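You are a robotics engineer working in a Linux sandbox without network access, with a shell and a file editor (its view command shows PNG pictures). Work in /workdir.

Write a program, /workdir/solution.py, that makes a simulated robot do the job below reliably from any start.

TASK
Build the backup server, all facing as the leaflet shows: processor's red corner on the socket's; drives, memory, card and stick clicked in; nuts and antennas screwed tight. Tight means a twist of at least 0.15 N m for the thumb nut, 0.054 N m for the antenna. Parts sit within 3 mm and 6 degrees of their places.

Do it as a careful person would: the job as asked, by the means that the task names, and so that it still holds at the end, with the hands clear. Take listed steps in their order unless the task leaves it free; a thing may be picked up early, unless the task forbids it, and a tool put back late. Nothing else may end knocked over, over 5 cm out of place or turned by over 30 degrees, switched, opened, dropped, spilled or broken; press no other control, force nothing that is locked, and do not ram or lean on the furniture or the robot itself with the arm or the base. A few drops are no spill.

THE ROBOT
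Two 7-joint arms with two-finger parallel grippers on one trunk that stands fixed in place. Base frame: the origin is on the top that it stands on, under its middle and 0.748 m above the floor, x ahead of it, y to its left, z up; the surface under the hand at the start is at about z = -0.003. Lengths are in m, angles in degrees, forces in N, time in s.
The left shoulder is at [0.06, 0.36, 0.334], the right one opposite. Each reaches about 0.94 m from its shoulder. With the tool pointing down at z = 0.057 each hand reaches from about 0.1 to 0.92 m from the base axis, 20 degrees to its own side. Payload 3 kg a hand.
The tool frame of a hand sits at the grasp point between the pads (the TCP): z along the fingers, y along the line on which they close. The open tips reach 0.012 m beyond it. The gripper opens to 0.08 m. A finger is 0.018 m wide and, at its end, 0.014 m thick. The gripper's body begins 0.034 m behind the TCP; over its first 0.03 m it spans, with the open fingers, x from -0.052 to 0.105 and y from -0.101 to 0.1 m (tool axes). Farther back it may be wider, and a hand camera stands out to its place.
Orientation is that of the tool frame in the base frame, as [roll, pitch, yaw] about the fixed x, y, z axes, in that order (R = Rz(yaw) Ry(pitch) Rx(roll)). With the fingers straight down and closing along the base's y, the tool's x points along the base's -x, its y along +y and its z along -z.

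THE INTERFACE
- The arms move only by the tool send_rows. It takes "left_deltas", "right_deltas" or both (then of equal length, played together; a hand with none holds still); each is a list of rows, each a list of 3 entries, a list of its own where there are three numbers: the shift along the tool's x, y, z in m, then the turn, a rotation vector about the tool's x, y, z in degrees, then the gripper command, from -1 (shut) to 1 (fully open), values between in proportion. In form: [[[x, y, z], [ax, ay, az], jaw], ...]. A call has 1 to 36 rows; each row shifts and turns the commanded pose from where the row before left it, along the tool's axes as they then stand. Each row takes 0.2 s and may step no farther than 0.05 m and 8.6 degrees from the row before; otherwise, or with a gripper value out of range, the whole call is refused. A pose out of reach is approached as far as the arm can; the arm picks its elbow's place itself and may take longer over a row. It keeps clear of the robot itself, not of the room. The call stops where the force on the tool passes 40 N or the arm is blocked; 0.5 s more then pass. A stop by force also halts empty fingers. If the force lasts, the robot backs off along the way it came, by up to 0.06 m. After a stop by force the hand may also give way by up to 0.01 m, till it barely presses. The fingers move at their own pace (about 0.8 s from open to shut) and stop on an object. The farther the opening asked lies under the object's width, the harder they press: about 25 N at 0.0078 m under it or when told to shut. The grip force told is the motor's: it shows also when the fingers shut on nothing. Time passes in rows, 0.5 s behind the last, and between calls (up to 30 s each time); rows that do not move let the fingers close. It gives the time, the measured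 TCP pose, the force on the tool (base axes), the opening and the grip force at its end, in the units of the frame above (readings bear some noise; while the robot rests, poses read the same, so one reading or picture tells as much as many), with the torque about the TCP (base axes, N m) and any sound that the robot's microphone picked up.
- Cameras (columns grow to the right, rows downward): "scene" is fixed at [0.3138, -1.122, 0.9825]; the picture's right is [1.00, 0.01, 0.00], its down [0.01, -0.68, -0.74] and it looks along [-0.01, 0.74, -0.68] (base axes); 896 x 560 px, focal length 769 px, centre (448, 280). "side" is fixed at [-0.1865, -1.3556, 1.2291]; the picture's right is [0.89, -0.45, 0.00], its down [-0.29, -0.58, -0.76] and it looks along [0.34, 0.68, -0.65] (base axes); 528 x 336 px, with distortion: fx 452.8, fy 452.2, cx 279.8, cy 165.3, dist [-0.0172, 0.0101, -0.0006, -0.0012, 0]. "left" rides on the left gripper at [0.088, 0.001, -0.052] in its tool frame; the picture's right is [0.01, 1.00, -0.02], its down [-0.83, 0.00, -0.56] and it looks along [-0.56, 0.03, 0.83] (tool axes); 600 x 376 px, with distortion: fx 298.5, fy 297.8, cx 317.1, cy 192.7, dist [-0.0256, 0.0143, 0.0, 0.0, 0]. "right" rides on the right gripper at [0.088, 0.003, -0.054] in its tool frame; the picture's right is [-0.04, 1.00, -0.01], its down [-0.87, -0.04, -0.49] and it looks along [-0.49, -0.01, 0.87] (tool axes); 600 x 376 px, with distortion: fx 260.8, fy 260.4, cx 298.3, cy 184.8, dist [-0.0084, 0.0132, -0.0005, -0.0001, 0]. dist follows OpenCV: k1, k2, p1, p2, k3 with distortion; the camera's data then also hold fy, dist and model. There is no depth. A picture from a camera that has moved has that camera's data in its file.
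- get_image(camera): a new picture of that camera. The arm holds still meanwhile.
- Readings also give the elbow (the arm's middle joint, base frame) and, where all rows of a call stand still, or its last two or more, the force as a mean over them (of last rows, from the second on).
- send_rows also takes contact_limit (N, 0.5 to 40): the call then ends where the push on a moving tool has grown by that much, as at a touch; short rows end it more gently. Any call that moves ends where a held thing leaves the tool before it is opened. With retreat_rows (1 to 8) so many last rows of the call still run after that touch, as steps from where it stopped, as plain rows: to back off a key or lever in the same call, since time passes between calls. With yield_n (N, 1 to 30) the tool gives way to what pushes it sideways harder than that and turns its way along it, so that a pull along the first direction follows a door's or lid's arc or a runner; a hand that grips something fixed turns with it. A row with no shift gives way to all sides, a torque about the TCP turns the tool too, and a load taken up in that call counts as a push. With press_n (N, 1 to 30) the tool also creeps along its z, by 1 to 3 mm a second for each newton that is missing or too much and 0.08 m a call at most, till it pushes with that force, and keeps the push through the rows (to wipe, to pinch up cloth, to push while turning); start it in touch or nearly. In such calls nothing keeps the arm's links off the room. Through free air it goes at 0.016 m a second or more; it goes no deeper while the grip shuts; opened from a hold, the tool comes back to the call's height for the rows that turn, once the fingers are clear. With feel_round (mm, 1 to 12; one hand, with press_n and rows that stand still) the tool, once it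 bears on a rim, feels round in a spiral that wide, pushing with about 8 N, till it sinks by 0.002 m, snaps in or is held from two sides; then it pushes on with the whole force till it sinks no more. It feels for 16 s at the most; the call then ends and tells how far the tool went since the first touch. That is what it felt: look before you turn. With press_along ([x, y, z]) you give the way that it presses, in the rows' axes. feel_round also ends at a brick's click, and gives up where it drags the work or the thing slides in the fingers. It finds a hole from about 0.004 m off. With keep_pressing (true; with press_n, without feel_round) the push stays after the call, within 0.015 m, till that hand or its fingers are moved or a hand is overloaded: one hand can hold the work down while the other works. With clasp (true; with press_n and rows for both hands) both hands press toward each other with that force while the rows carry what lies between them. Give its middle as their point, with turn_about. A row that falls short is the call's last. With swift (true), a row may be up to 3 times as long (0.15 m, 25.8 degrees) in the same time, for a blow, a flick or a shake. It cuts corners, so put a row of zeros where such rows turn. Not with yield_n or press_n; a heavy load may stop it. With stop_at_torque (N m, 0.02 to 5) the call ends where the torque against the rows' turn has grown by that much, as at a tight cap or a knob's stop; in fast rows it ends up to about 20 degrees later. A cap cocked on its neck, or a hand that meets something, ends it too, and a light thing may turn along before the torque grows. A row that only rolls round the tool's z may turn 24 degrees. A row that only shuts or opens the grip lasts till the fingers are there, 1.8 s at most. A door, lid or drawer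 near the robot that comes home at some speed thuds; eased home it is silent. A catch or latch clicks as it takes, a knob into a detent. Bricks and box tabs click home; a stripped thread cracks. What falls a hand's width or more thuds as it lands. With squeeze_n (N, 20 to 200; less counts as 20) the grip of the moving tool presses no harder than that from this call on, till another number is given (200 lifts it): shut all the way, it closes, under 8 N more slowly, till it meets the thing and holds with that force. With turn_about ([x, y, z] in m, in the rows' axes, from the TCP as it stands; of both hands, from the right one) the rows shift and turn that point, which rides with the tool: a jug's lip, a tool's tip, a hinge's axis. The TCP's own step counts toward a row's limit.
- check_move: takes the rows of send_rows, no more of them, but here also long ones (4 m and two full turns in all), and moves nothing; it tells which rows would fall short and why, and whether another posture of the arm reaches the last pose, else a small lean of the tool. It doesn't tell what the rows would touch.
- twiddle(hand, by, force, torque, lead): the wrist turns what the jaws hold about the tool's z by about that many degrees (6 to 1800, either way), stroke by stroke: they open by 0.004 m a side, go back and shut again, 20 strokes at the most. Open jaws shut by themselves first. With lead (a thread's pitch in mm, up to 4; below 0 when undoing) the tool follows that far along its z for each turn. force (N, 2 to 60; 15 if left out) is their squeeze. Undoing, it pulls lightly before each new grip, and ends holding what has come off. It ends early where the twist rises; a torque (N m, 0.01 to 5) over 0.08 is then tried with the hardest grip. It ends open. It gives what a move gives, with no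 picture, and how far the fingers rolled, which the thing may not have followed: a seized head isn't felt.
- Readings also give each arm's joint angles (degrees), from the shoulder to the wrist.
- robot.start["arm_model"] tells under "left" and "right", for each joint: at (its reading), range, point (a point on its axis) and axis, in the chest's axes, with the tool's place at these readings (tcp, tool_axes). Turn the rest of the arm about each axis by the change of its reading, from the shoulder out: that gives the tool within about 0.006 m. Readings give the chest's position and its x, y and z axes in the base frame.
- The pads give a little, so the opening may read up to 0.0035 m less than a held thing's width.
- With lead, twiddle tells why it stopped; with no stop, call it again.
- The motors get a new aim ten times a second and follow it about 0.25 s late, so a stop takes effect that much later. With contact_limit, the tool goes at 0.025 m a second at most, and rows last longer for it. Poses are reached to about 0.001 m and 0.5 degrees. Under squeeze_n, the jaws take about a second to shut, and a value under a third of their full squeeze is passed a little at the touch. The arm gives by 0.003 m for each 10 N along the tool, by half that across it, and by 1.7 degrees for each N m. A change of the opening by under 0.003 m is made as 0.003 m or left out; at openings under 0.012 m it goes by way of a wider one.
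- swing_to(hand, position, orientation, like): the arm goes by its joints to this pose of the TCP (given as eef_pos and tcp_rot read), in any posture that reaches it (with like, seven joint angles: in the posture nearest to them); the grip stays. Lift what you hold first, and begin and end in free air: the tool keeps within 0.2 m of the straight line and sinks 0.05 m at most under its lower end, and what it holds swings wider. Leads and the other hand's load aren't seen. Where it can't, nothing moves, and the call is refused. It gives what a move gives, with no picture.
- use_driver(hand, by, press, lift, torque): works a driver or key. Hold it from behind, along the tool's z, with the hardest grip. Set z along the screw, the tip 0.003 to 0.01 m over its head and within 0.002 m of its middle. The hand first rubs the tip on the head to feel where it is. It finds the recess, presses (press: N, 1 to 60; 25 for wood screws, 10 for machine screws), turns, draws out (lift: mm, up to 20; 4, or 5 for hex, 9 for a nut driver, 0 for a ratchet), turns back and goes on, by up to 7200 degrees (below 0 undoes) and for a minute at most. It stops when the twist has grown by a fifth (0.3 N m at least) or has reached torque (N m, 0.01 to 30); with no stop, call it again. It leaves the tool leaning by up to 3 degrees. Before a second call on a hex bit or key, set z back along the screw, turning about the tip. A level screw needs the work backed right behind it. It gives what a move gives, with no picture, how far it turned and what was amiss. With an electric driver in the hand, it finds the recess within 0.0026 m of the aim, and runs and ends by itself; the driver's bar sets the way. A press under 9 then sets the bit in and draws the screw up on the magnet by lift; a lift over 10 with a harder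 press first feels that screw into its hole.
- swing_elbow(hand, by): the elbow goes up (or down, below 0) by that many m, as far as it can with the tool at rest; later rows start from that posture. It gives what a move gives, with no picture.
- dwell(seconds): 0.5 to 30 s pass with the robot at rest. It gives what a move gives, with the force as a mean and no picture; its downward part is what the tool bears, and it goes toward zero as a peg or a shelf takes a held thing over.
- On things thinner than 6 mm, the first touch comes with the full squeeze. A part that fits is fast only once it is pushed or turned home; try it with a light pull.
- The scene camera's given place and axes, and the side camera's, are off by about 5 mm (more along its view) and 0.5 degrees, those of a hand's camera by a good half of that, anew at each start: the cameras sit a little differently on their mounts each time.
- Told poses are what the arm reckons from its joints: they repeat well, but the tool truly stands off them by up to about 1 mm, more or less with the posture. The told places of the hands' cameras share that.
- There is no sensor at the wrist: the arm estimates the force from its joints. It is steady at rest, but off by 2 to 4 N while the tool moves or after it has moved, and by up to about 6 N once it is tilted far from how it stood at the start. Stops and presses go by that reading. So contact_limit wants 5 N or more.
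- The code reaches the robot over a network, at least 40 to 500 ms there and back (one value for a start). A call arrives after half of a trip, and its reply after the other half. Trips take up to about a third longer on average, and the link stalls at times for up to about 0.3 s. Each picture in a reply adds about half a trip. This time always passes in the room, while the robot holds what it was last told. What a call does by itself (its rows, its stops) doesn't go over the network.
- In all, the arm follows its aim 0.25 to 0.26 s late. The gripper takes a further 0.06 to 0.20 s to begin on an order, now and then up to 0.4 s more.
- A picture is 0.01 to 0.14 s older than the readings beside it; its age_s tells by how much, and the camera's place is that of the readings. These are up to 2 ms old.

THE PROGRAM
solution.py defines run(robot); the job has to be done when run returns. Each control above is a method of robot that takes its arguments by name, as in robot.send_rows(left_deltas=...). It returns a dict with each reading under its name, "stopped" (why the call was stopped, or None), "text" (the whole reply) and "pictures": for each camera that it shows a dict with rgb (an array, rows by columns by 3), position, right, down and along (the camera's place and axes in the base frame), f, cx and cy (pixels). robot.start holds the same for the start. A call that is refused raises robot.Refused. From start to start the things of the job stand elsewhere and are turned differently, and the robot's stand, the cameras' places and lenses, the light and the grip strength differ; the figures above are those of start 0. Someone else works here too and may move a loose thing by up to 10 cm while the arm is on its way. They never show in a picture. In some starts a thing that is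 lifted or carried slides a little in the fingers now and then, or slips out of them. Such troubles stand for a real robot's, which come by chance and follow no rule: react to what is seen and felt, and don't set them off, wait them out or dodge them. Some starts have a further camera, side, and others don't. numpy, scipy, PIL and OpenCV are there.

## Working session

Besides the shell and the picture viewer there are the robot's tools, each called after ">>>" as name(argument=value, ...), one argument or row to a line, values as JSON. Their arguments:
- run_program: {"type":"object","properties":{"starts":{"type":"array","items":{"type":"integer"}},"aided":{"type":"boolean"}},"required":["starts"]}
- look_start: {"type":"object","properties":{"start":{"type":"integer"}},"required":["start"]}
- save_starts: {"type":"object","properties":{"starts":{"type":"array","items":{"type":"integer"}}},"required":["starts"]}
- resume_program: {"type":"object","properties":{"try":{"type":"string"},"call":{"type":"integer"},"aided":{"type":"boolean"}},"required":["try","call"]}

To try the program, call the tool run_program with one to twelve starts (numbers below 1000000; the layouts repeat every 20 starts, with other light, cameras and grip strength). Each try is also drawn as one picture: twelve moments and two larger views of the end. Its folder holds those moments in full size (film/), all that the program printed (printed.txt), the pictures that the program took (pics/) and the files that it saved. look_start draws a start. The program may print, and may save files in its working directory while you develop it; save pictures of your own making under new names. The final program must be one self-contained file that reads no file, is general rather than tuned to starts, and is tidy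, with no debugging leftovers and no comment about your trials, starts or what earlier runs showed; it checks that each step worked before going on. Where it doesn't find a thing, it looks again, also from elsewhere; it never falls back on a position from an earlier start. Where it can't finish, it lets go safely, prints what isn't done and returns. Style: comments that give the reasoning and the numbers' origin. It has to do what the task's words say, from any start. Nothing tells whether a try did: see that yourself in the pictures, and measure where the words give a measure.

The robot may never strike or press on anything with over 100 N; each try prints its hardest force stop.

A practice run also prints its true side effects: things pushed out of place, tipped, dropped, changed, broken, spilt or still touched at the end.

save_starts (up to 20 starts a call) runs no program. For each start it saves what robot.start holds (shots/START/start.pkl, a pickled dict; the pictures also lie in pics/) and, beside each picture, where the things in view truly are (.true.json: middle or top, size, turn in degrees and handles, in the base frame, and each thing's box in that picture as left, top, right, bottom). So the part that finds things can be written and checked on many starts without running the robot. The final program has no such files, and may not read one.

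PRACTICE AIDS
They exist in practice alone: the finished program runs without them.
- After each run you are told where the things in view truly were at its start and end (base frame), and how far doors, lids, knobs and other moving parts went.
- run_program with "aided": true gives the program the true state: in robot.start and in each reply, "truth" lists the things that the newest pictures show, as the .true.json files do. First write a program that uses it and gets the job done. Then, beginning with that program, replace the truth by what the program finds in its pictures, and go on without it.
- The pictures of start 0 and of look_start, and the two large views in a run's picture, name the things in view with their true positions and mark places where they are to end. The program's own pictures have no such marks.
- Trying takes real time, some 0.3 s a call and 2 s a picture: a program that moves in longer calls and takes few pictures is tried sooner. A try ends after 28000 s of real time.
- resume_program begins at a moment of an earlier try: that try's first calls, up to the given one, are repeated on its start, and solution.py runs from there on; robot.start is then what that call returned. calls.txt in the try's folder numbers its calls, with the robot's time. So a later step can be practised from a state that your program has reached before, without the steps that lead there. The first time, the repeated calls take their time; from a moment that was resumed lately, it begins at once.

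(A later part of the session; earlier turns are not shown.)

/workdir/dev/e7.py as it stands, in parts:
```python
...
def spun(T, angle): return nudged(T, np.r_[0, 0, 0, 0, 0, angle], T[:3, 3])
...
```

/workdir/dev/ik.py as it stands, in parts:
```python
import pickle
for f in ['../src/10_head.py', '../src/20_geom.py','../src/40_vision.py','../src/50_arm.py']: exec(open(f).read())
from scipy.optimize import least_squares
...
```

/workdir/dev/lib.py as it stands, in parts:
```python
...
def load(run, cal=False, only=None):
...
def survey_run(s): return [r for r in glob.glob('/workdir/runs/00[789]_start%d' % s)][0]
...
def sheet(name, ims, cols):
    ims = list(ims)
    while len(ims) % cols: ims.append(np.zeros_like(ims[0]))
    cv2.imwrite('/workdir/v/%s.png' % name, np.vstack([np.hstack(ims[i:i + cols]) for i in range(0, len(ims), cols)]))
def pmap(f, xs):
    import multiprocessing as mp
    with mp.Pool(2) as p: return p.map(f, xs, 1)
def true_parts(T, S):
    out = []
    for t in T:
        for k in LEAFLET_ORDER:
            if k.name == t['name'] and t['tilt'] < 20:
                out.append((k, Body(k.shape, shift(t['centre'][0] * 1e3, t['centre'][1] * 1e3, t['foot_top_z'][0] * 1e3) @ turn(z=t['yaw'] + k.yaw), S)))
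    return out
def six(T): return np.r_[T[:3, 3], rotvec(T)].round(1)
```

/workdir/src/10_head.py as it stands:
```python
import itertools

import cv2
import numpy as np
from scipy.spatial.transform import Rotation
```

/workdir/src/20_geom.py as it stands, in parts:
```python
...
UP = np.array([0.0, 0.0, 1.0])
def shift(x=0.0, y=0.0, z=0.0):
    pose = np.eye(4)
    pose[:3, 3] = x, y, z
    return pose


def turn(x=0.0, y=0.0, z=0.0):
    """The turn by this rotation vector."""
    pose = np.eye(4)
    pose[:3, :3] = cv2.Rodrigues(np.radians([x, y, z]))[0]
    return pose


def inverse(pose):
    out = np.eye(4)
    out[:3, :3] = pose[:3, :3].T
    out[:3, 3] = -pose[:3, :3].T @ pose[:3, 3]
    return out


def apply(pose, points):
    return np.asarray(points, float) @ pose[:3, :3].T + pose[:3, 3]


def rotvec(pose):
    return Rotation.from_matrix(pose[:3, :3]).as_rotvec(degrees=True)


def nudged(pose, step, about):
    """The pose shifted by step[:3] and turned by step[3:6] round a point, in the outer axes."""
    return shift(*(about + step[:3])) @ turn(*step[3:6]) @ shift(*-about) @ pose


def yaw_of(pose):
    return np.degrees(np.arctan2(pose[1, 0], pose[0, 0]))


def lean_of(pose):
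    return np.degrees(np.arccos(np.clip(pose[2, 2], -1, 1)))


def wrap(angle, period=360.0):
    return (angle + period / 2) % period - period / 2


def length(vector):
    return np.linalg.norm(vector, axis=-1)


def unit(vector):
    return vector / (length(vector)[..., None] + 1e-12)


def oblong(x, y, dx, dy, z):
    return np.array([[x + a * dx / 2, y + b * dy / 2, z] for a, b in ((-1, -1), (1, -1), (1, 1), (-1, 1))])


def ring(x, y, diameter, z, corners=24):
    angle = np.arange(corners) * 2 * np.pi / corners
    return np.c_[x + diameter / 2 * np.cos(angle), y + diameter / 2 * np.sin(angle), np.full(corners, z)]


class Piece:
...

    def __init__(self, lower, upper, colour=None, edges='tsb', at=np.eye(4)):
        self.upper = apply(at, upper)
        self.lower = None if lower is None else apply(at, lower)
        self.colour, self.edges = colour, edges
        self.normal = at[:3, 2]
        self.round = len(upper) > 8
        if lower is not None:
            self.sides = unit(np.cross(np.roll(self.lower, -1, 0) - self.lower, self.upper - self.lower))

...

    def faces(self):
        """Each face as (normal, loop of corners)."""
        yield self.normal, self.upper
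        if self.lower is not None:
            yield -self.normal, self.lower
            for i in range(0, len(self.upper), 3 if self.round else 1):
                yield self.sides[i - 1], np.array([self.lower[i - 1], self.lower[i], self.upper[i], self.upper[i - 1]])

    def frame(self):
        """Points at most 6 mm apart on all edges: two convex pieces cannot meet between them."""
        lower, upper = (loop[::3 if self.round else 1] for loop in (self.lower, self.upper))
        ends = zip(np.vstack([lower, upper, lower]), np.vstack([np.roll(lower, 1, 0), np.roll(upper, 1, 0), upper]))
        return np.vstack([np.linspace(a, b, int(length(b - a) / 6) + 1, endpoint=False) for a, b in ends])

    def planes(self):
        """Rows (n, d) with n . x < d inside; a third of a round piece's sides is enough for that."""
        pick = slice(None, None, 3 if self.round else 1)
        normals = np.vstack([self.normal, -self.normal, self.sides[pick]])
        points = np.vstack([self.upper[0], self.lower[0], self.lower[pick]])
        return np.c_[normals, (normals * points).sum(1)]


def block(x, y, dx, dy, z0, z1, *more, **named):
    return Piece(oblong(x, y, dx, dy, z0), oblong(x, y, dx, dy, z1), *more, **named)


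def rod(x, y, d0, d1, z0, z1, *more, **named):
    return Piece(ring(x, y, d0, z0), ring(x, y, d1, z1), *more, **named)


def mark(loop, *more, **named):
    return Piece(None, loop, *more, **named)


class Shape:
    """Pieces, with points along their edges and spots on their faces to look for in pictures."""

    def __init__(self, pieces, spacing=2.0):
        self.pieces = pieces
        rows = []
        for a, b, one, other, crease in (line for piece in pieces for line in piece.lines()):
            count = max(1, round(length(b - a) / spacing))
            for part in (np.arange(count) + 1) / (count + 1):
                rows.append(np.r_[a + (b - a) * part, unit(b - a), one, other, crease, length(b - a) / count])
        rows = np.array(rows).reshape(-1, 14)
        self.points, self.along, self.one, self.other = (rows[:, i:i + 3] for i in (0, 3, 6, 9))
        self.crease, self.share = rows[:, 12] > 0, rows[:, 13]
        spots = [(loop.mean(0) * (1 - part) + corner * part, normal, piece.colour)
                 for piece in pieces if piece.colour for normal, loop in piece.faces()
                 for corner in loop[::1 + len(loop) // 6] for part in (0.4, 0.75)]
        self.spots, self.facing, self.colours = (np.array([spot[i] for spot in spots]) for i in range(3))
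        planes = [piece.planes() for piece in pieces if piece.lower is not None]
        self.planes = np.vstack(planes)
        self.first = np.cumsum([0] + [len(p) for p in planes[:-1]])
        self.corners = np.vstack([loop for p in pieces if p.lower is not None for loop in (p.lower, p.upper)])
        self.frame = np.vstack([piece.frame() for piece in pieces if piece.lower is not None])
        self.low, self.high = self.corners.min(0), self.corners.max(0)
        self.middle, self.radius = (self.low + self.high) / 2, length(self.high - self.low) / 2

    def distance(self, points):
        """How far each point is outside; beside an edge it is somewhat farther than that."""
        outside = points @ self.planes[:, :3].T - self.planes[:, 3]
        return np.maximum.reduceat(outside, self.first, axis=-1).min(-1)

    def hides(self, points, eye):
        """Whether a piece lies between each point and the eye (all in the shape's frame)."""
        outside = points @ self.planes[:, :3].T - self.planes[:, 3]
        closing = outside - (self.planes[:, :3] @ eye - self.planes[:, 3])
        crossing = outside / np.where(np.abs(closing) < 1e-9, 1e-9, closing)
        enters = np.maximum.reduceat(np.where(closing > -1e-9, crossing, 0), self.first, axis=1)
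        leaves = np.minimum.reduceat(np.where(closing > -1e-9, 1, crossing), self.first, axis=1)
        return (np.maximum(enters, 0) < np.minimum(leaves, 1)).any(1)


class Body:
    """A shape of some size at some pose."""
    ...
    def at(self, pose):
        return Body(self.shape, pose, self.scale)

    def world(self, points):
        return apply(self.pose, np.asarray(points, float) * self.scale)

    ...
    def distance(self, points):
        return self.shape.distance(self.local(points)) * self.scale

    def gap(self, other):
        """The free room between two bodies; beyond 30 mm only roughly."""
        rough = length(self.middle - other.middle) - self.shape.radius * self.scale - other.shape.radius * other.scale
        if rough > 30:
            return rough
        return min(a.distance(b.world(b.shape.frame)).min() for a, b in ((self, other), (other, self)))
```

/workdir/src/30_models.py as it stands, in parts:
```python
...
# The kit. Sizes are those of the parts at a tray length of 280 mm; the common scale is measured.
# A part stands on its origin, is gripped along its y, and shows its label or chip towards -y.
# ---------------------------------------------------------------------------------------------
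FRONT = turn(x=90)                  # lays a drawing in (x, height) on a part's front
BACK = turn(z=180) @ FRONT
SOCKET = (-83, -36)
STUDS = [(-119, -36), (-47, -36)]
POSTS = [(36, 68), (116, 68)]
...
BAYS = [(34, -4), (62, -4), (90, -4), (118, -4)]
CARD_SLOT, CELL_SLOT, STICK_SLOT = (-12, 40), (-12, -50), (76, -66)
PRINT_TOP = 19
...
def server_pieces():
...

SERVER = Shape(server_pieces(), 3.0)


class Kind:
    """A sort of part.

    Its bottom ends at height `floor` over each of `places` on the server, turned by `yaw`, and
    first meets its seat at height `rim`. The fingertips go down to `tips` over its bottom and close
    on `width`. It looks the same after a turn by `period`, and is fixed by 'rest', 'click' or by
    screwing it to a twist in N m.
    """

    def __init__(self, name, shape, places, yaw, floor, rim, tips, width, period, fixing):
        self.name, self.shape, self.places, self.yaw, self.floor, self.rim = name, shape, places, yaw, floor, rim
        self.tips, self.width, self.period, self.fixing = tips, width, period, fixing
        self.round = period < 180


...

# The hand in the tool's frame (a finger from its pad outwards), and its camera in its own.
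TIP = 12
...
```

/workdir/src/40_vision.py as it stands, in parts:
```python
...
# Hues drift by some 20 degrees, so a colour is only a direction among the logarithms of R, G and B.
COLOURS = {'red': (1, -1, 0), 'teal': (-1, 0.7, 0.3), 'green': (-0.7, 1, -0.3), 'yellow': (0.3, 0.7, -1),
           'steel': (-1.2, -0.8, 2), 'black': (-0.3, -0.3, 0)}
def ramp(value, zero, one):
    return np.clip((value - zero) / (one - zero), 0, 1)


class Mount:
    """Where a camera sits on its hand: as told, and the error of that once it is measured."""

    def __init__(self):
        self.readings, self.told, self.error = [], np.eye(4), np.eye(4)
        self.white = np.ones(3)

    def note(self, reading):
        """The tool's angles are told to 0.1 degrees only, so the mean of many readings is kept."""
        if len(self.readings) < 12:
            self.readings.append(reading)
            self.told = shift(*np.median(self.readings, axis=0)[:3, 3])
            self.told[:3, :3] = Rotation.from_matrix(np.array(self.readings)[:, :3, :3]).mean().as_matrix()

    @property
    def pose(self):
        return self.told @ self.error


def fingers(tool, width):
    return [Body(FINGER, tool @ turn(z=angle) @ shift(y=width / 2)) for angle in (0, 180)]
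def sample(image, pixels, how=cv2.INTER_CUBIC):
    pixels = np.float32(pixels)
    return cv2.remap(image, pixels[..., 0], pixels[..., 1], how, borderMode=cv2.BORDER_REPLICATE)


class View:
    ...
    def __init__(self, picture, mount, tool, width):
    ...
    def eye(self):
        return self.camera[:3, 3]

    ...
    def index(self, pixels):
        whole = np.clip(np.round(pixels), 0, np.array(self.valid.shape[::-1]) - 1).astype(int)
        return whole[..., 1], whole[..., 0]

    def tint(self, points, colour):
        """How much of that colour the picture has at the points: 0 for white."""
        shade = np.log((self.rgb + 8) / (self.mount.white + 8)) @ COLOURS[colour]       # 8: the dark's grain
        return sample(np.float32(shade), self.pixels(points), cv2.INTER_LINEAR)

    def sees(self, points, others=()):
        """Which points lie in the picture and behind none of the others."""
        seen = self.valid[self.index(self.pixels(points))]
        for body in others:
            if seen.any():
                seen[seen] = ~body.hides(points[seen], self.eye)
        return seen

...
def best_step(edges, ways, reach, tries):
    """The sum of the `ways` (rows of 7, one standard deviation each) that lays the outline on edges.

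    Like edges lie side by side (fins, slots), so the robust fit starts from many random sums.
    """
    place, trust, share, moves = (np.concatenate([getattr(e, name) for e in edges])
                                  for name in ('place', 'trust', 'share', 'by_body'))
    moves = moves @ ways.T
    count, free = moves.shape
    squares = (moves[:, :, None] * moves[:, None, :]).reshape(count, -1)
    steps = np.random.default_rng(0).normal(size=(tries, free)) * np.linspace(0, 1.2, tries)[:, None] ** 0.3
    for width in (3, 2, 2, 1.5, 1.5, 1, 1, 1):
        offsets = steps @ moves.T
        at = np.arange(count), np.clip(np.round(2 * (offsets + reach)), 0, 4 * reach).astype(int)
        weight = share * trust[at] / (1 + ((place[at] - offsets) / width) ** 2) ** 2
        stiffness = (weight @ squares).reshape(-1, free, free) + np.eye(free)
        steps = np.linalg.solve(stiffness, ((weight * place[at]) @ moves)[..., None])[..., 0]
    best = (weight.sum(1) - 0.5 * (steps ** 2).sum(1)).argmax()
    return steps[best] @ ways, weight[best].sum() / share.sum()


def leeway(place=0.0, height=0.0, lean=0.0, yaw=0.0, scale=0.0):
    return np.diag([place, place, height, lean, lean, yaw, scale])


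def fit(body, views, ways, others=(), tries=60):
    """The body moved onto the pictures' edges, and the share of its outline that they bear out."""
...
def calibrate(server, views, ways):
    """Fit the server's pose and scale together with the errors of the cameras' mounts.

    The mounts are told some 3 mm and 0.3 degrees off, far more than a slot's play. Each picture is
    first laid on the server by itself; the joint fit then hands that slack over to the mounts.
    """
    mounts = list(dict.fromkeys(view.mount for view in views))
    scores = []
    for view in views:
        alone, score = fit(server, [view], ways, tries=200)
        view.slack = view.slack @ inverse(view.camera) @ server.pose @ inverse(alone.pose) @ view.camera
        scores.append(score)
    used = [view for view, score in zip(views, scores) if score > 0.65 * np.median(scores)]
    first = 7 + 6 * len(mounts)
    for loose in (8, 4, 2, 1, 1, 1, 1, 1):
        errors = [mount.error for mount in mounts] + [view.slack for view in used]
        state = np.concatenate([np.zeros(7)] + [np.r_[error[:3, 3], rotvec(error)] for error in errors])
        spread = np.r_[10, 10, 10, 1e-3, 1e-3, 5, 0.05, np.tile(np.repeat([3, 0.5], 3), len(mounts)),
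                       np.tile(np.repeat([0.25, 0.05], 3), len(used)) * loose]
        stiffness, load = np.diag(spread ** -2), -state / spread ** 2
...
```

```bash
cd /workdir && python3 - <<'E'
import re
p='src/20_geom.py'; s=open(p).read()
s=s.replace("def __init__(self, lower, upper, colour=None, edges='tsb', at=np.eye(4)):","def __init__(self, lower, upper, edges='tsb', at=np.eye(4)):").replace("self.colour, self.edges = colour, edges","self.edges = edges")
a=s.index('    def faces(self):'); b=s.index('    def frame(self):'); s=s[:a]+s[b:]
a=s.index('        spots = [('); b=s.index('        planes = [piece.planes()'); s=s[:a]+s[b:]
s=s.replace("Pieces, with points along their edges and spots on their faces to look for in pictures.","Pieces, with points along their edges to look for in pictures.")
s=s.replace('''def yaw_of(pose):''','''def spun(pose, angle):
    """The pose turned where it is, about the vertical."""
    return nudged(pose, np.r_[0, 0, 0, angle * UP], pose[:3, 3])


def apart(one, other):
    """The distance and the angle between two poses."""
    step = inverse(one) @ other
    return np.array([length(step[:3, 3]), length(rotvec(step))])


def yaw_of(pose):''')
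s=s.replace('''    def hides(self, points, eye):
        return self.shape''','''    @property
    def corners(self):
        return self.world(self.shape.corners)

    def hides(self, points, eye):
        return self.shape''')
open(p,'w').write(s)

p='src/30_models.py'; s=open(p).read()
a=s.index('class Kind:'); b=s.index('# The hand in the tool')
s=s[:a]+'''# An A3 sheet that leans back by 30 degrees, with the dark view from above in its lowest row.
LEAN_BACK = turn(z=-90) @ turn(x=60)
LEAFLET = Shape([block(0, 148.5, 420, 297, -4, 0, 't', LEAN_BACK), mark(oblong(119, 46, 112, 70, 0), at=LEAN_BACK)], 6)
MAT, PEDESTAL = 8, 17               # what the parts stand on, over the table


@dataclass(eq=False)
class Kind:
    """A sort of part."""

    name: str
    shape: Shape
    colour: str             # by which it stands out ...
    depths: tuple           # ... this far under its top
    places: list            # of its seats on the server
    yaw: float              # on the server, as the leaflet shows it
    period: int             # the turn after which it looks the same
    rim: float              # the height of its bottom where it first meets its seat,
    floor: float            # and where it is home
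    tips: float             # how far over its bottom the fingertips stay, clear of holder and seat
    spans: dict             # for each heading of the hand, where the two pads touch
    clicks: bool = False
    tight: float = 0.0      # the twist in N m that the task asks of a screwed part
    front: tuple = ()       # two points that tell how it faces: the first is the redder one


PROCESSOR = Kind(
    'processor', Shape([block(0, 0, 37.5, 37.5, 0, 2, 'b'), block(0, 0, 35, 35, 2, 5.5, 't')]),
    'steel', (0.5,), [SOCKET], yaw=0, period=360, rim=26.5, floor=23, tips=0.4,
    spans={0: (-18.7, 18.7), 90: (-18.7, 18.7)}, front=((-13.5, -13.5, 5.8), (-4, -4, 5.8)))
MEMORY = Kind(
    'memory module', Shape([block(0, 0, 68, 3, 0, 32), *(mark(oblong(x, 19.8, 12.2, 14.5, 1.6), at=face)
                                                         for x in (-24, -8, 8, 24) for face in (FRONT, BACK))], 3),
    'teal', (1.5,), MEMORY_SLOTS, yaw=0, period=180, rim=29, floor=21, tips=13,
    spans={0: (-1.5, 1.5), 90: (-34, 34)}, clicks=True)
CARD = Kind(
    'network card', Shape([block(0, 0, 54, 3, 0, 48), block(0, 27, 25.5, 23, 1.5, 4, 't', FRONT)]),
    'red', (3,), [CARD_SLOT], yaw=90, period=360, rim=29, floor=21, tips=27,
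    spans={0: (-4, 1.5), 90: (-27, 27)}, clicks=True, front=((20, -1.8, 30), (0, -4.3, 30)))
CELL = Kind(
    'coin cell', Shape([rod(0, 10, 20, 20, -1.6, 1.6, at=FRONT)]),
    'steel', (1.5,), [CELL_SLOT], yaw=90, period=180, rim=28, floor=20.5, tips=10.5, spans={0: (-1.6, 1.6)})
HEAT_SINK = Kind(
    'heat sink', Shape([block(0, 0, 88, 48, 0, 4), *(mark(ring(x, 0, 6.8, 4, 12)) for x in (-36, 36)),
                        *(block(4.8 * k, 0, 2, 48, 4, 28, 'ts' if abs(k) == 5 else 't') for k in range(-5, 6))], 4),
    'steel', (24.5,), [SOCKET], yaw=0, period=180, rim=80, floor=28.5, tips=8, spans={0: (-24, 24)})
FAN = Kind(
    'cooling fan', Shape([block(0, 0, 88, 50, 0, 12), mark(ring(0, 0, 44.4, 12)), mark(ring(0, 0, 18, 11.6)),
                          *(mark(ring(x, 0, 7, 12, 12)) for x in (-36, 36))], 3),
    'black', (1,), [SOCKET], yaw=0, period=180, rim=80, floor=56.5, tips=2, spans={0: (-25, 25)})
NUT = Kind(
    'thumb nut', Shape([rod(0, 0, 22, 22, 4, 16), rod(0, 0, 12, 12, 0, 4, 'sb'), mark(ring(0, 0, 5.5, 16, 12))]),
    'yellow', (2,), STUDS, yaw=0, period=30, rim=80, floor=68.5, tips=3,
    spans=dict.fromkeys(range(0, 180, 30), (-11, 11)), tight=0.15)
ANTENNA = Kind(
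    'antenna', Shape([rod(0, 0, 12, 8, 14, 100, 'ts'), rod(0, 0, 12, 12, 0, 14, 'sb')], 4),
    'black', (8, 60), POSTS, yaw=0, period=30, rim=39, floor=30.3, tips=78,
    spans=dict.fromkeys(range(0, 180, 30), (-4.5, 4.5)), tight=0.054)
STICK = Kind(
    'boot stick', Shape([block(0, 0, 17.2, 7.4, 13, 51.5), block(0, 0, 12, 4.5, 0, 13, 'sb')]),
    'yellow', (4,), [STICK_SLOT], yaw=0, period=180, rim=32, floor=21, tips=38,
    spans={0: (-4, 4), 90: (-9, 9)}, clicks=True)
DRIVE = Kind(
    'hard drive', Shape([block(0, 0, 70, 9.5, 0, 100), mark(oblong(0, 68, 58, 48, 4.8), at=FRONT)], 3),
    'steel', (1,), BAYS, yaw=90, period=360, rim=56, floor=20.5, tips=80,
    spans={0: (-4.75, 4.75), 90: (-35, 35)}, clicks=True, front=((0, -5.1, 87), (0, -5.1, 96)))
LEAFLET_ORDER = [PROCESSOR, MEMORY, CARD, CELL, HEAT_SINK, FAN, NUT, ANTENNA, STICK, DRIVE]
PLAINEST_FIRST = [FAN, HEAT_SINK, MEMORY, DRIVE, CARD, STICK, ANTENNA, PROCESSOR, NUT, CELL]

'''+s[b:]
s=s.replace("A part stands on its origin, is gripped along its y, and shows","A part stands on its origin, is thinnest along its y, and shows").replace("SERVER = Shape(server_pieces(), 3.0)\n\n\n","SERVER = Shape(server_pieces(), 3.0)\n\n")
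open(p,'w').write(s)

p='src/40_vision.py'; s=open(p).read()
a=s.index('        shade = np.log'); b=s.index('    def sees(self')
s=s[:a]+'''        rgb = sample(self.rgb, pixels, cv2.INTER_LINEAR)
        return np.log((rgb + 8) / np.float32(self.mount.white + 8)) @ np.float32(COLOURS[colour])   # 8: the grain

'''+s[b:]
s=s.replace('''def tint(self, points, colour):
        """How much of that colour the picture has at the points''','''def tint(self, pixels, colour):
        """How much of that colour the picture has at the pixels''').replace("self.white = np.ones(3)","self.white = np.full(3, 130.0)").replace("'red': (1, -1, 0)","'red': (1, -0.8, -0.2)")
s=s.replace('''    for view in views:
        view.slack = np.eye(4)
    return server''','''    for view in views:
        view.slack = np.eye(4)
    return server
''')
open(p,'w').write(s)
open('src/10_head.py','w').write('''import itertools
from dataclasses import dataclass

import cv2
import numpy as np
from scipy.spatial.transform import Rotation
''')
E
cat > src/45_find.py <<'E'

# ---------------------------------------------------------------------------------------------
# Finding things
# ---------------------------------------------------------------------------------------------

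WORK_AREA = (40, 680, -640, 640)        # x and y of the table in front of the robot
CELL_SIZE = 2                           # of the maps; about a pixel and a half in the survey


def level(area, z, step=CELL_SIZE):
    x, y = np.meshgrid(np.arange(area[0], area[1] + 1, step), np.arange(area[2], area[3] + 1, step))
    return np.dstack([x, y, np.full(x.shape, float(z))])


def area_round(point, reach):
    return point[0] - reach, point[0] + reach, point[1] - reach, point[1] + reach


def turned_pattern(pattern, yaw):
    middle = (len(pattern) - 1) / 2
    return cv2.warpAffine(np.float32(pattern), cv2.getRotationMatrix2D((middle, middle), -yaw, 1), pattern.shape)


def overlay(views, grid, colour):
    """How much of the colour the pictures agree on at the grid's points, and where two or more see."""
    pixels = [view.pixels(grid) for view in views]
    valid = np.array([view.valid[view.index(at)] for view, at in zip(views, pixels)])
    tints = np.array([view.tint(at, colour) for view, at in zip(views, pixels)])
    count = np.float32(np.maximum(valid.sum(0), 1))
    mean = (valid * tints).sum(0) / count
    return mean - 0.7 * np.sqrt((valid * (tints - mean) ** 2).sum(0) / count), count > 1


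def find_server(views):
    """The server, to some 4 mm: the bare green of its board is looked for in a map from above."""
    grid = level((0, 640, -440, 440), PRINT_TOP - 4, 4)
    green = np.float32(ramp(overlay(views, grid, 'green')[0], -0.1, 0.4))
    points, sky, tried = level((-180, 180) * 2, 0, 4).reshape(-1, 3), 1e4 * UP, []
    for scale in (0.93, 0.97, 1.01, 1.05):
        under, over = (SERVER.hides(points / scale + (PRINT_TOP + up) * UP, sky).reshape(91, 91) for up in (-1, 1))
        for yaw in range(0, 360, 2):
            match = cv2.matchTemplate(green, turned_pattern(under & ~over, yaw), cv2.TM_CCOEFF_NORMED)
            _, score, _, (column, row) = cv2.minMaxLoc(match)
            tried.append((score, *grid[row + 45, column + 45, :2], yaw, scale))
    _, x, y, yaw, scale = max(tried)
    return Body(SERVER, shift(x, y, -4) @ turn(z=yaw), scale)


def find_leaflet(views, table):
    """The leaflet, which the hands must keep clear of, by the two dark pictures in its lowest row."""
    strip = level((-400, 400, 4, 96), 0, 4)
    x, y, _ = np.moveaxis(level((-200, 200, 4, 96), 0, 4), 2, 0)
    dark = np.float32((abs(x - 119) < 56) & (abs(y - 46) < 35) | (abs(x + 42) / 60 + abs(y - 50) / 36 < 1))
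    tried = []
    for ahead, yaw in itertools.product(range(400, 680, 10), range(-20, 21, 5)):
        pose = shift(ahead, 0, table) @ turn(z=yaw)
        match = cv2.matchTemplate(overlay(views, apply(pose @ LEAN_BACK, strip), 'black')[0], dark, cv2.TM_CCOEFF_NORMED)
        tried.append((match.max(), pose @ shift(y=200 - 4 * match.argmax())))
    return fit(Body(LEAFLET, max(tried, key=lambda pair: pair[0])[1]), views, leeway(6, 2, 0, 3))[0]


def balance(server, views):
    """Take the tops of the memory slots as each camera's white."""
    spots = server.world([(x + dx, y + dy, MEMORY.rim + 0.2)
                          for x, y in MEMORY_SLOTS for dx in range(-30, 31, 10) for dy in (-4, 4)])
    for mount in {view.mount for view in views}:
        colours = [view.rgb[view.index(view.pixels(spots[view.sees(spots, [server])]))]
                   for view in views if view.mount is mount]
        mount.white = np.median(np.vstack(colours + [mount.white]), axis=0)


def guesses(body, colour, depths, views, area, weight):
    """Likely places of the body (shifted level and turned about the vertical), with their contrast.

    A point on the body has its colour from all sides; a point in the air beside it only from some.
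    So the pictures are laid over each other in planes some `depths` under its top, and these maps
    are searched for its cross-sections. They have to stand out to both sides, as no mere edge does.
    """
    top, reach = body.corners[:, 2].max(), length(body.corners[:, :2]).max()
    places, half = level(area, 0), CELL_SIZE * int(reach / CELL_SIZE + 6)
    yaws = np.arange(0, 180, np.degrees(1.5 * CELL_SIZE / reach))
    match = np.zeros((len(yaws), 2, *places.shape[:2]), np.float32)
    for depth in depths:
        agreed, seen = overlay(views, level(area, top - depth), colour)
        weight = weight * cv2.erode(np.uint8(seen), np.ones((7, 7)))
        around = level((-half, half) * 2, top - depth)
        outside = body.distance(around) / CELL_SIZE
        inner, rim = ramp(outside, 0.5, -0.5), (outside > 1) & (outside < 4)
        for j, side in enumerate((rim & (around[..., 1] >= 0), rim & (around[..., 1] <= 0))):
            for i, yaw in enumerate(yaws):
                match[i, j] += cv2.filter2D(agreed, -1, turned_pattern(inner / inner.sum() - side / side.sum(), yaw))
    match = match.min(1) * np.float32(weight / len(depths))
    best = match.max(0)
    return [(body.at(shift(*places[i, j]) @ turn(z=yaws[match[:, i, j].argmax()]) @ body.pose), best[i, j])
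            for i, j in np.argwhere((best == cv2.dilate(best, np.ones((9, 9)))) & (best > 0.1))]


def resting(kind, scale, attitude, z):
    """A part in that attitude, with its middle over the origin and its lowest point at z."""
    body = Body(kind.shape, attitude, scale)
    return body.at(shift(*-body.middle[:2], z - body.corners[:, 2].min()) @ attitude)


def search(kind, views, area, server, known, lying=False):
    """Parts of that kind in the area, apart from the known bodies, as (merit, body), the best first.

    Colour proposes them, and their edges have to bear them out.
    """
    table = server.pose[2, 3]
    cold, seen = overlay(views, level(area, table + MAT / 2), 'steel')
    warm = np.float32(~seen | (cold < -0.25) & (cold > -2.2))       # table and mats, not trays and paper
    weight = ramp(cv2.GaussianBlur(warm, (0, 0), 25, borderType=cv2.BORDER_REPLICATE), 0.15, 0.45)
    floors = (0, MAT, PEDESTAL) if kind is PROCESSOR else (0, MAT)
    attitudes, depths = ((FRONT, BACK), (3 if kind.tight else 1,)) if lying else ((np.eye(4),), kind.depths)
    proposed = [guess for floor in floors for attitude in attitudes for guess in guesses(
        resting(kind, server.scale, attitude, table + floor * server.scale), kind.colour, depths, views, area, weight)]
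    free = (guess for guess in sorted(proposed, key=lambda guess: -guess[1])
            if all(guess[0].gap(other) > (5 if kind is CELL else -1) for other in known))
    found = []
    for body, contrast in itertools.islice(free, (3 + 2 * len(kind.places)) * len(floors)):
        body, score = fit(body, views, leeway(1.5, 0.4, 0.2, 120 / kind.shape.radius), known, 20)
        found.append((score * np.sqrt(min(contrast / 0.5, 1)), body))
        body.note = contrast, score #dev
    return sorted(found, key=lambda pair: -pair[0])


def faced(kind, body, views, others):
    """The body turned so that its red corner, chip or label lies where the pictures show it."""
    def evidence(turned):
        points = turned.world(kind.front)
        seen = [view.tint(view.pixels(points[None]), 'red')[0] @ [1, -1]
                for view in views if view.sees(points, [turned, *others]).all()
                and (kind is PROCESSOR or unit(view.eye - points[0]) @ turned.pose[:3, 1] < -0.2)]
        return np.median(seen) if seen else 0.22        # a mark shows 0.5 or more, a plain face nothing

    if not kind.front:
        return body
    turns = range(0, 360, 90 if kind is PROCESSOR else 180)
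    faced.note = [round(float(evidence(body.at(body.pose @ turn(z=angle)))), 2) for angle in turns] #dev
    return max((body.at(body.pose @ turn(z=angle)) for angle in turns), key=evidence)
E
cat > dev/t_find.py <<'E'
exec(open('lib.py').read())
def one(s):
    views,mounts,T=load(survey_run(s),cal=True); B=load.server; P=true_parts(T,B.scale); vs=views[2:9]+views[14:21]; t0=time.time()
    b=find_server(vs); L=find_leaflet(vs,-4); p=pickle.load(open('../v/leaf.pk','rb'))[s][0]
    out=['%d server %s leaflet %s t %.0f'%(s,six(inverse(B.pose)@b.pose)[[0,1,5]],six(inverse(shift(p[0],0,B.pose[2,3])@turn(z=p[1]))@L.pose)[[0,1,2,5]],time.time()-t0)]
    balance(B,views[2:]); known=[B,L]; stat={}
    for k in PLAINEST_FIRST:
        F=search(k,vs,WORK_AREA,B,known); n=0
        if k is NUT and s==19: F=sorted(F+search(k,vs,WORK_AREA,B,known,True),key=lambda f:-f[0])
        for m,b in F:
            if any(b.gap(o)<0 for o in known[2:]): continue
            if n==len(k.places): stat.setdefault(k.name+' next',[]).append(m); break
            n+=1; known.append(b); stat.setdefault(k.name,[]).append(m)
        for b in known[-n:]:
            f=faced(k,b,vs,[o for o in known if o is not b]); d=min((length(f.middle-t.middle),abs(wrap(yaw_of(f.pose)-yaw_of(t.pose),k.period))*(not k.tight)) for kk,t in P if kk is k)
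            if d[0]>4 or d[1]>6: out.append('    %s %s %s at %s lean %.0f %s'%(k.name,np.round(d,1),np.array(b.note),b.middle.round(),lean_of(b.pose),faced.note if k.front else ''))
            if k.front: stat.setdefault(k.name+' front',[]).append(max(faced.note)); stat.setdefault(k.name+' back',[]).append(sorted(faced.note)[-2])
    out[0]+=' %.0f'%(time.time()-t0)
    return '\n'.join(out),stat
if __name__=='__main__':
    R=pmap(one,range(20)); print('\n'.join(r[0] for r in R))
    for k in sorted({k for r in R for k in r[1]}): print(k,np.percentile(sum((r[1].get(k,[]) for r in R),[]),[0,10,50,90,100]))
E
cd dev; time python3 t_find.py
```

```text
0 server [ 0.9  1.2 -0.7] leaflet [  3.6 -96.7   4.6   0.4] t 2 23
    memory module [8.6 0.8] [0.62 0.45] at [194. 255.  13.] lean 0 
    coin cell [768.7  64.3] [0.71 0.28] at [ 597. -504.   14.] lean 0 
1 server [-1.  -0.6  0.2] leaflet [  3.3 -62.9   5.4   0.1] t 2 24
    heat sink [618.2  85.6] [0.62 0.28] at [ 315. -308.   24.] lean 0 
    hard drive [916.5   6.1] [0.58 0.25] at [194. 616.  50.] lean 0 [0.47, 0.22]
    hard drive [645.3  82.7] [0.64 0.24] at [545. 352.  58.] lean 0 [0.02, 0.22]
    antenna [69.  0.] [0.74 0.65] at [ 462. -402.   57.] lean 0 
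    processor [440.6  83.4] [0.67 0.42] at [ 211. -258.    3.] lean 0 [0.22, 0.03, 0.01, 0.03]
    coin cell [816.2  31.7] [0.98 0.33] at [ 546. -540.    9.] lean 0 
2 server [-2.8  0.3 -0.3] leaflet [  3.7 -47.3   4.1  -0.3] t 2 23
    processor [302.    0.9] [0.58 0.35] at [148.  -5.  17.] lean 0 [0.37, 0.15, 0.22, 0.17]
    coin cell [354.9  86.5] [0.62 0.34] at [591. 447.  15.] lean 0 
3 server [-0.1 -1.6  0.2] leaflet [  2.8 -41.9   4.2   0.1] t 2 24
    antenna [86.3  0. ] [0.65 0.7 ] at [ 459. -384.   46.] lean 0 
    coin cell [760.2  50.8] [0.67 0.27] at [ 570. -430.    1.] lean 0 
4 server [ 1.1 -0.3  0.1] leaflet [  3.8 -29.9   3.9  -0.5] t 2 23
    antenna [7.9 0. ] [0.62 0.7 ] at [ 448. -286.   46.] lean 0 
    antenna [7.7 0. ] [0.71 0.66] at [ 453. -349.   46.] lean 0 
    processor [250.2  12.7] [0.75 0.3 ] at [538. 296.  17.] lean 0 [0.39, 0.07, 0.01, 0.2]
    coin cell [790.  83.] [0.99 0.23] at [ 545. -455.    9.] lean 0 
5 server [-0.9 -1.8 -0.7] leaflet [   4.2 -108.4    5.1   -0.2] t 2 22
    processor [186.2 159.2] [0.8  0.32] at [452.  40.   8.] lean 0 [0.99, 0.64, 0.83, 0.06]
    coin cell [321.3  85.7] [0.96 0.29] at [558. 340.   7.] lean 0 
6 server [ 1.4 -0.8 -0.4] leaflet [ 4.7  7.9  3.7 -0.3] t 2 25
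    heat sink [233.3  88.3] [0.95 0.23] at [589. 278.  20.] lean 0 
    antenna [92.9  0. ] [0.66 0.61] at [ 423. -328.   56.] lean 0 
    processor [260.2  23.4] [0.96 0.43] at [569. 280.   1.] lean 0 [0.22, 0.22, 0.22, 0.22]
    coin cell [956.4  79. ] [1.16 0.29] at [ 184. -641.   16.] lean 0 
7 server [1.5 2.2 0.3] leaflet [ 4.3 -6.4  4.8 -0.1] t 2 25
    antenna [120.3   0. ] [0.67 0.57] at [ 468. -368.   55.] lean 0 
    processor [204.1  74.8] [0.57 0.94] at [504. 345.  -2.] lean 0 [0.22, 0.22, 0.22, 0.22]
8 server [ 0.3 -0.7 -0.3] leaflet [   2.8 -148.6    4.3    1.9] t 2 24
    antenna [67.  0.] [0.67 0.55] at [ 490. -486.   56.] lean 0 
    coin cell [783.9  79.2] [1.21 0.28] at [ 565. -581.   15.] lean 0 
9 server [ 0.1 -0.2  0.8] leaflet [  2.6 -10.9   4.6   0. ] t 2 26
    heat sink [241.2  75.7] [0.79 0.16] at [611. 258.   9.] lean 0 
    antenna [79.7  0. ] [0.65 0.63] at [ 427. -325.   46.] lean 0 
    antenna [9.3 0. ] [0.65 0.62] at [ 418. -247.   45.] lean 0 
    coin cell [542.1   3.5] [0.67 0.33] at [ 303. -232.   13.] lean 0 
10 server [-3.6  0.2 -0.9] leaflet [  3.8 -71.6   5.2   0. ] t 2 25
    antenna [82.8  0. ] [0.62 0.6 ] at [ 460. -417.   58.] lean 0 
    coin cell [778.5  69.8] [1.1  0.24] at [ 527. -525.   17.] lean 0 
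11 server [ 0.3  1.1 -0.5] leaflet [   3.1 -105.9    5.3    0.1] t 2 23
    antenna [8.3 0. ] [0.48 0.71] at [ 418. -359.   41.] lean 0 
    antenna [8.3 0. ] [0.65 0.69] at [ 443. -431.   41.] lean 0 
    processor [367.2  60.1] [0.85 0.27] at [468. 407.   5.] lean 0 [-0.01, 0.24, 0.1, -0.01]
    coin cell [783.5  10.7] [0.87 0.43] at [ 680. -424.   12.] lean 0 
12 server [-0.9  0.9 -0.3] leaflet [ 2.8 80.5  5.8  0.1] t 2 25
    antenna [84.5  0. ] [0.69 0.62] at [ 434. -255.   58.] lean 0 
    coin cell [410.3  22.3] [0.56 0.33] at [624. 583.  10.] lean 0 
13 server [ 0.8 -0.1 -0.2] leaflet [  3.9 -97.8   4.4  -0.1] t 2 24
    antenna [562.9   0. ] [0.29 0.23] at [527. 199.  50.] lean 0 
    coin cell [774.   71.6] [0.79 0.25] at [ 615. -516.    8.] lean 0 
14 server [-1.6  1.5 -0.3] leaflet [  4.5 -94.    5.4   0.2] t 2 25
    heat sink [768.8  14.8] [0.69 0.2 ] at [ 575. -446.   20.] lean 0 
    antenna [108.5   0. ] [0.66 0.66] at [ 465. -438.   55.] lean 0 
    processor [250.2   4.6] [0.82 0.28] at [495. 178.   2.] lean 0 [0.41, 0.1, 0.1, 0.09]
    coin cell [744.4  74.1] [1.05 0.32] at [ 567. -507.   17.] lean 0 
15 server [-0.8  1.  -0.6] leaflet [  3.4 -73.2   5.8  -0.1] t 2 25
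    antenna [112.6   0. ] [0.65 0.57] at [ 466. -421.   43.] lean 0 
    processor [329.   47.7] [0.71 0.35] at [675. 196.  13.] lean 0 [0.17, 0.01, -0.01, -0.0]
    coin cell [382.7  20.1] [0.67 0.22] at [379. 561.  11.] lean 0 
16 server [-0.8  0.6 -0.6] leaflet [  3.8 -69.1   4.7   0.1] t 2 25
    antenna [85.8  0. ] [0.69 0.72] at [ 431. -413.   46.] lean 0 
    coin cell [785.2  83.2] [1.11 0.26] at [ 514. -529.    8.] lean 0 
17 server [-0.1 -1.6 -0.5] leaflet [   2.1 -108.1    4.7    0.4] t 2 24
    memory module [4.  0.4] [0.47 0.52] at [280. 249.  19.] lean 0 
    antenna [8.5 0. ] [0.58 0.71] at [ 480. -385.   44.] lean 0 
    antenna [8.5 0. ] [0.6  0.64] at [ 495. -454.   44.] lean 0 
    processor [344.9   2.1] [0.63 0.34] at [ 242. -215.   15.] lean 0 [0.5, 0.26, 0.22, 0.1]
    coin cell [333.1  83.9] [0.74 0.23] at [531. 312.   6.] lean 0 
18 server [ 1.1 -0.1 -0.5] leaflet [  3.7 -58.    4.3   0.5] t 2 23
    antenna [110.1   0. ] [0.63 0.6 ] at [ 479. -419.   47.] lean 0 
    coin cell [825.   22.3] [1.14 0.32] at [ 577. -550.    1.] lean 0 
19 server [-0.3 -0.   0.1] leaflet [  2.4 -98.5   4.    0.2] t 2 26
    heat sink [768.3  18.1] [0.88 0.22] at [ 612. -459.   17.] lean 0 
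    antenna [109.   0.] [0.56 0.62] at [ 508. -437.   52.] lean 0 
    processor [403.2   2.9] [0.85 0.34] at [622. 413.  15.] lean 0 [0.05, 0.03, 0.02, 0.36]
    thumb nut [57.7  0. ] [0.62 0.51] at [546. 149.   6.] lean 90 
    coin cell [660.3   8.6] [0.94 0.4 ] at [ 362. -475.    5.] lean 0 
antenna [0.17 0.59 0.66 0.73 0.78]
antenna next [0.13 0.16 0.2  0.23 0.26]
boot stick [0.44 0.5  0.56 0.66 0.68]
boot stick next [0.16 0.17 0.26 0.3  0.35]
coin cell [0.22 0.23 0.29 0.41 0.55]
coin cell next [0.21 0.23 0.27 0.32 0.33]
cooling fan [0.54 0.64 0.69 0.79 0.8 ]
cooling fan next [0.16 0.19 0.25 0.33 0.34]
hard drive [0.24 0.49 0.58 0.67 0.75]
hard drive back [0.01 0.04 0.22 0.22 0.25]
hard drive front [0.2  0.22 0.41 0.59 0.75]
hard drive next [0.18 0.21 0.23 0.29 0.39]
heat sink [0.16 0.22 0.71 0.81 0.82]
heat sink next [0.13 0.16 0.19 0.23 0.24]
memory module [0.45 0.51 0.6  0.72 0.76]
memory module next [0.11 0.16 0.2  0.25 0.27]
network card [0.35 0.38 0.45 0.54 0.59]
network card back [-0.06 -0.02  0.01  0.07  0.11]
network card front [0.22 0.22 0.22 0.22 0.22]
network card next [0.15 0.17 0.22 0.26 0.29]
processor [0.27 0.3  0.46 0.67 0.94]
processor back [0.   0.   0.02 0.22 0.83]
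processor front [0.17 0.22 0.7  1.25 1.38]
processor next [0.25 0.26 0.29 0.31 0.65]
thumb nut [0.46 0.58 0.64 0.7  0.73]
thumb nut next [0.24 0.28 0.33 0.36 0.38]
real	4m11.817s
user	7m55.950s
sys	0m17.077s
```

```bash
cd /workdir && python3 - <<'E'
p='src/45_find.py'; s=open(p).read()
a=s.index("    cold, seen = overlay(views, level(area, table"); b=s.index("    floors = (0, MAT, PED")
s=s[:a]+s[b:]
s=s.replace("def search(kind, views, area, server, known, lying=False):","def search(kind, views, area, server, ground, known, lying=False):")
s=s.replace("    table = server.pose[2, 3]\n    floors","    table = server.pose[2, 3]\n    weight = sample(ground, (level(area, 0)[..., :2] - WORK_AREA[::2]) / CELL_SIZE, cv2.INTER_NEAREST)\n    floors")
s=s.replace("(3 + 2 * len(kind.places)) * len(floors)","15 * len(floors)")
s=s.replace('''def guesses(''','''def find_ground(views, server):
    """A map of the work area: 1 on table and mats, 0 on the trays, the leaflet and the robot.

    Table and mats are pale and warm. Patches of that under 20 mm do not count, and holes in it under
    140 mm are what stands there.
    """
    grid = level(WORK_AREA, server.pose[2, 3] + MAT / 2)
    cold, seen = overlay(views, grid, 'steel')
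    bare = seen & (cold < -0.25) & (cold > -1.8) | (Body(TRAY, server.pose, 1.1).distance(grid) < 10)
    small, large = (cv2.getStructuringElement(cv2.MORPH_ELLIPSE, (size // CELL_SIZE + 1,) * 2) for size in (20, 140))
    _, patches = cv2.connectedComponents(cv2.morphologyEx(np.uint8(bare), cv2.MORPH_OPEN, small))
    wide = (patches > 0) & (np.bincount(patches.flat)[patches] * CELL_SIZE ** 2 > 120 ** 2)
    return cv2.morphologyEx(np.pad(np.uint8(wide), 40), cv2.MORPH_CLOSE, large)[40:-40, 40:-40]


def guesses(''')
open(p,'w').write(s)
p='src/30_models.py'; s=open(p).read()
s=s.replace("SERVER = Shape(server_pieces(), 3.0)\n","SERVER = Shape(server_pieces(), 3.0)\nTRAY = Shape(SERVER.pieces[:2])\n")
open(p,'w').write(s)
E
cd dev; cat > t.py <<'E'
exec(open('lib.py').read())
def one(s):
    views,mounts,T=load(survey_run(s),cal=True); B=load.server; P=true_parts(T,B.scale); balance(B,views[2:]); vs=views[2:9]+views[14:21]
    a,seen=overlay(vs,level(WORK_AREA,0),'steel'); im=cv2.cvtColor(np.uint8(np.clip(200+a*90,0,255)*seen),cv2.COLOR_GRAY2BGR)
    W=find_ground(vs,B); im[...,0]=np.where(W<.5,255,im[...,0])
    for k,b in P: p=b.middle; cv2.circle(im,(int((p[0]-40)/2),int((p[1]+640)/2)),3,(0,0,255),-1)
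    return cv2.resize(im[::-1],None,fx=.5,fy=.5,interpolation=cv2.INTER_AREA)
if __name__=='__main__': sheet('a',pmap(one,range(20)),10)
E
python3 t.py
```

```text
(no output)
```

View /workdir/v/a.png

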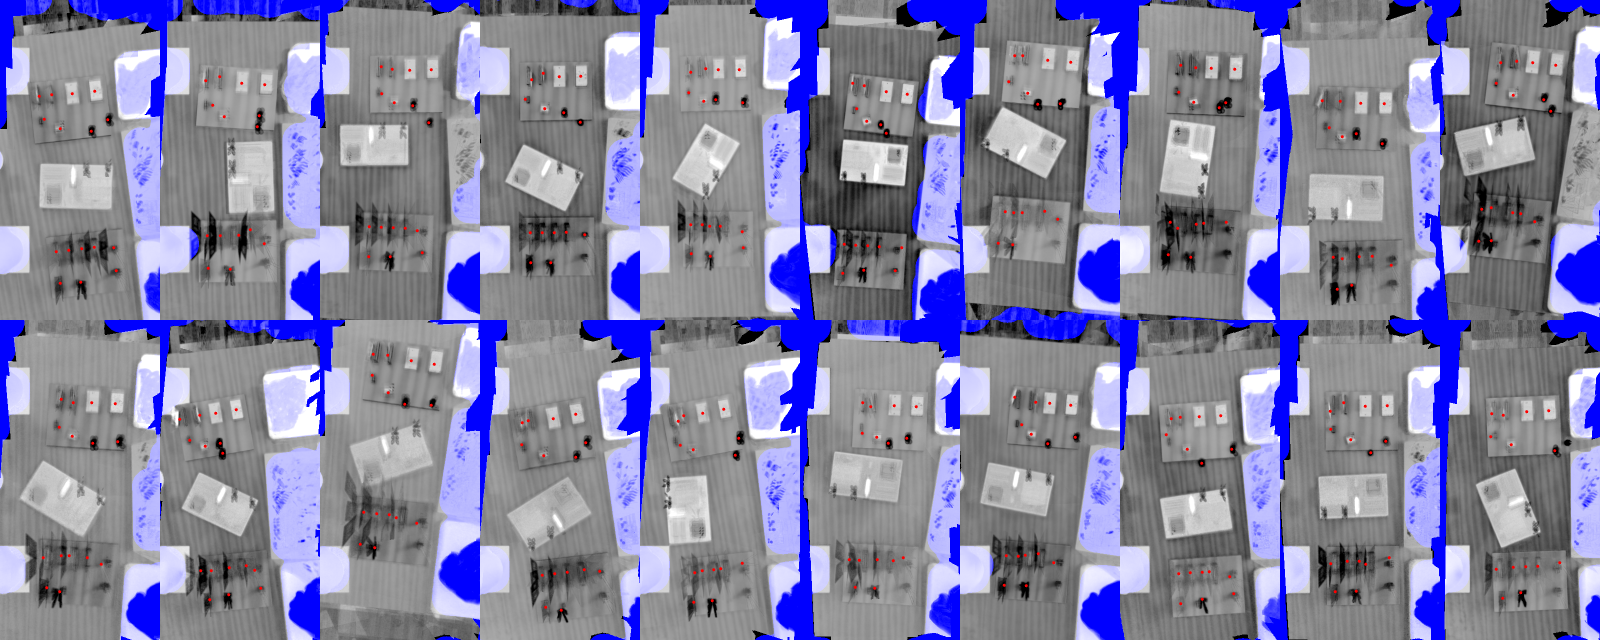

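```bash
cd /workdir && python3 - <<'E'
p='src/45_find.py'; s=open(p).read()
s=s.replace("    bare = seen & (cold < -0.25) & (cold > -1.8) |","    usual = np.median(cold[seen])\n    bare = seen & (cold < max(0.45 * usual, -0.35)) & (cold > usual - 1.3) |")
open(p,'w').write(s)
p='src/40_vision.py'; s=open(p).read()
s=s.replace("weight[best].sum() / share.sum()","weight[best].sum() / (share.sum() + 5)      # a few points prove little")
open(p,'w').write(s)
p='dev/t_find.py'; s=open(p).read()
s=s.replace("WORK_AREA,B,known","WORK_AREA,B,W,known").replace("stat={}","stat={}; W=find_ground(vs,B)").replace("if d[0]>4 or d[1]>6:","if (d[0]>4 or d[1]>6) and not (k is ANTENNA and b.note[1]>.5):")
import re
s=re.sub(r"out=\['%d server.*\n","out=['%d'%s]\n",s)
s=s.replace("print('\\n'.join(r[0] for r in R))","print('\\n'.join(r[0] for r in R if len(r[0])>9))")
open(p,'w').write(s)
E
cd dev; time python3 t_find.py
```

```text
0 31
    memory module [8.6 0.8] [0.62 0.45] at [194. 255.  13.] lean 0 
    processor [197.3  91.8] [0.4  0.66] at [424. 260.  -1.] lean 0 [0.22, 0.22, 0.22, 0.22]
1 34
    coin cell [572.5  68. ] [0.57 0.25] at [ 341. -344.    9.] lean 0 
2 32
    processor [191.5  84.8] [0.38 0.44] at [488. 346.   1.] lean 0 [0.22, 0.22, 0.22, 0.22]
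    coin cell [354.9  86.5] [0.62 0.3 ] at [591. 447.  15.] lean 0 
3 33
    processor [125.   81.7] [0.45 0.78] at [358. 315.  -6.] lean 0 [0.22, 0.22, 0.22, 0.22]
    coin cell [398.1  54.4] [0.47 0.26] at [549. 471.   0.] lean 0 
4 29
    processor [210.2  82.9] [0.37 0.77] at [440. 388.   2.] lean 0 [0.22, 0.22, 0.22, 0.22]
    coin cell [351.1  70.1] [0.57 0.25] at [535. 452.  16.] lean 0 
5 29
    coin cell [294.5  14.3] [0.77 0.29] at [556. 155.   6.] lean 0 
6 31
    processor [172.6  11.1] [0.49 0.37] at [139. 281.   1.] lean 0 [0.01, 0.01, 0.02, 0.05]
    coin cell [329.3  82. ] [0.51 0.4 ] at [551. 405.   8.] lean 0 
7 31
    processor [204.1  74.8] [0.57 0.76] at [504. 345.  -2.] lean 0 [0.22, 0.22, 0.22, 0.22]
10 33
    processor [210.  75.] [0.46 0.68] at [506. 289.   1.] lean 0 [0.22, 0.22, 0.22, 0.22]
11 32
    processor [207.4  97.8] [0.47 0.62] at [342. 303.  -3.] lean 0 [0.22, 0.22, 0.22, 0.22]
    coin cell [326.8  88.4] [0.5  0.26] at [484. 178.   4.] lean 0 
12 33
    processor [210.5  97.3] [0.51 0.62] at [498. 449.   2.] lean 0 [0.22, 0.22, 0.22, 0.22]
    coin cell [54.6  0.3] [0.38 0.38] at [263. 472.  10.] lean 0 
13 33
    antenna [562.9   0. ] [0.29 0.22] at [527. 199.  50.] lean 0 
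    processor [201.1  91.4] [0.4  0.66] at [429. 248.   1.] lean 0 [0.22, 0.22, 0.22, 0.22]
14 33
    processor [193.6  93.9] [0.48 0.61] at [380. 267.   2.] lean 0 [0.22, 0.22, 0.22, 0.22]
    coin cell [744.4  74.1] [1.05 0.3 ] at [ 567. -507.   17.] lean 0 
15 31
    coin cell [330.   64.5] [0.6  0.39] at [619. 181.  11.] lean 0 
16 32
    coin cell [503.2   7.6] [0.53 0.35] at [ 326. -280.    8.] lean 0 
17 32
    memory module [4.  0.4] [0.47 0.52] at [280. 249.  19.] lean 0 
    coin cell [330.7  25.3] [0.5  0.27] at [553. 148.  14.] lean 0 
18 31
    coin cell [515.9  11.2] [0.46 0.34] at [ 264. -311.    9.] lean 0 
19 32
    processor [134.9  88.2] [0.38 0.61] at [389. 259.  -2.] lean 0 [0.22, 0.22, 0.22, 0.22]
    thumb nut [57.7  0. ] [0.62 0.49] at [546. 149.   6.] lean 90 
    coin cell [660.3   8.6] [0.94 0.38] at [ 362. -475.    5.] lean 0 
antenna [0.17 0.58 0.64 0.72 0.77]
antenna next [0.13 0.16 0.19 0.22 0.22]
boot stick [0.44 0.49 0.55 0.65 0.67]
boot stick next [0.14 0.16 0.19 0.23 0.24]
coin cell [0.25 0.25 0.34 0.53 0.54]
coin cell next [0.22 0.24 0.29 0.34 0.38]
cooling fan [0.54 0.63 0.69 0.78 0.8 ]
cooling fan next [0.16 0.16 0.19 0.24 0.31]
hard drive [0.4  0.5  0.58 0.68 0.75]
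hard drive back [0.01 0.04 0.22 0.22 0.25]
hard drive front [0.2  0.22 0.41 0.59 0.75]
hard drive next [0.17 0.21 0.24 0.29 0.38]
heat sink [0.66 0.69 0.75 0.8  0.81]
heat sink next [0.16 0.18 0.2  0.23 0.28]
memory module [0.45 0.51 0.6  0.71 0.75]
memory module next [0.16 0.17 0.19 0.24 0.26]
network card [0.34 0.38 0.44 0.53 0.58]
network card back [-0.06 -0.02  0.01  0.07  0.11]
network card front [0.22 0.22 0.22 0.22 0.22]
network card next [0.13 0.14 0.18 0.23 0.26]
processor [0.36 0.47 0.6  0.67 0.76]
processor back [0.   0.   0.22 0.22 0.22]
processor front [0.05 0.22 0.22 1.24 1.29]
processor next [0.29 0.34 0.5  0.63 0.73]
thumb nut [0.46 0.56 0.63 0.69 0.72]
thumb nut next [0.1  0.13 0.18 0.22 0.24]
real	5m26.331s
user	10m28.610s
sys	0m15.564s
```

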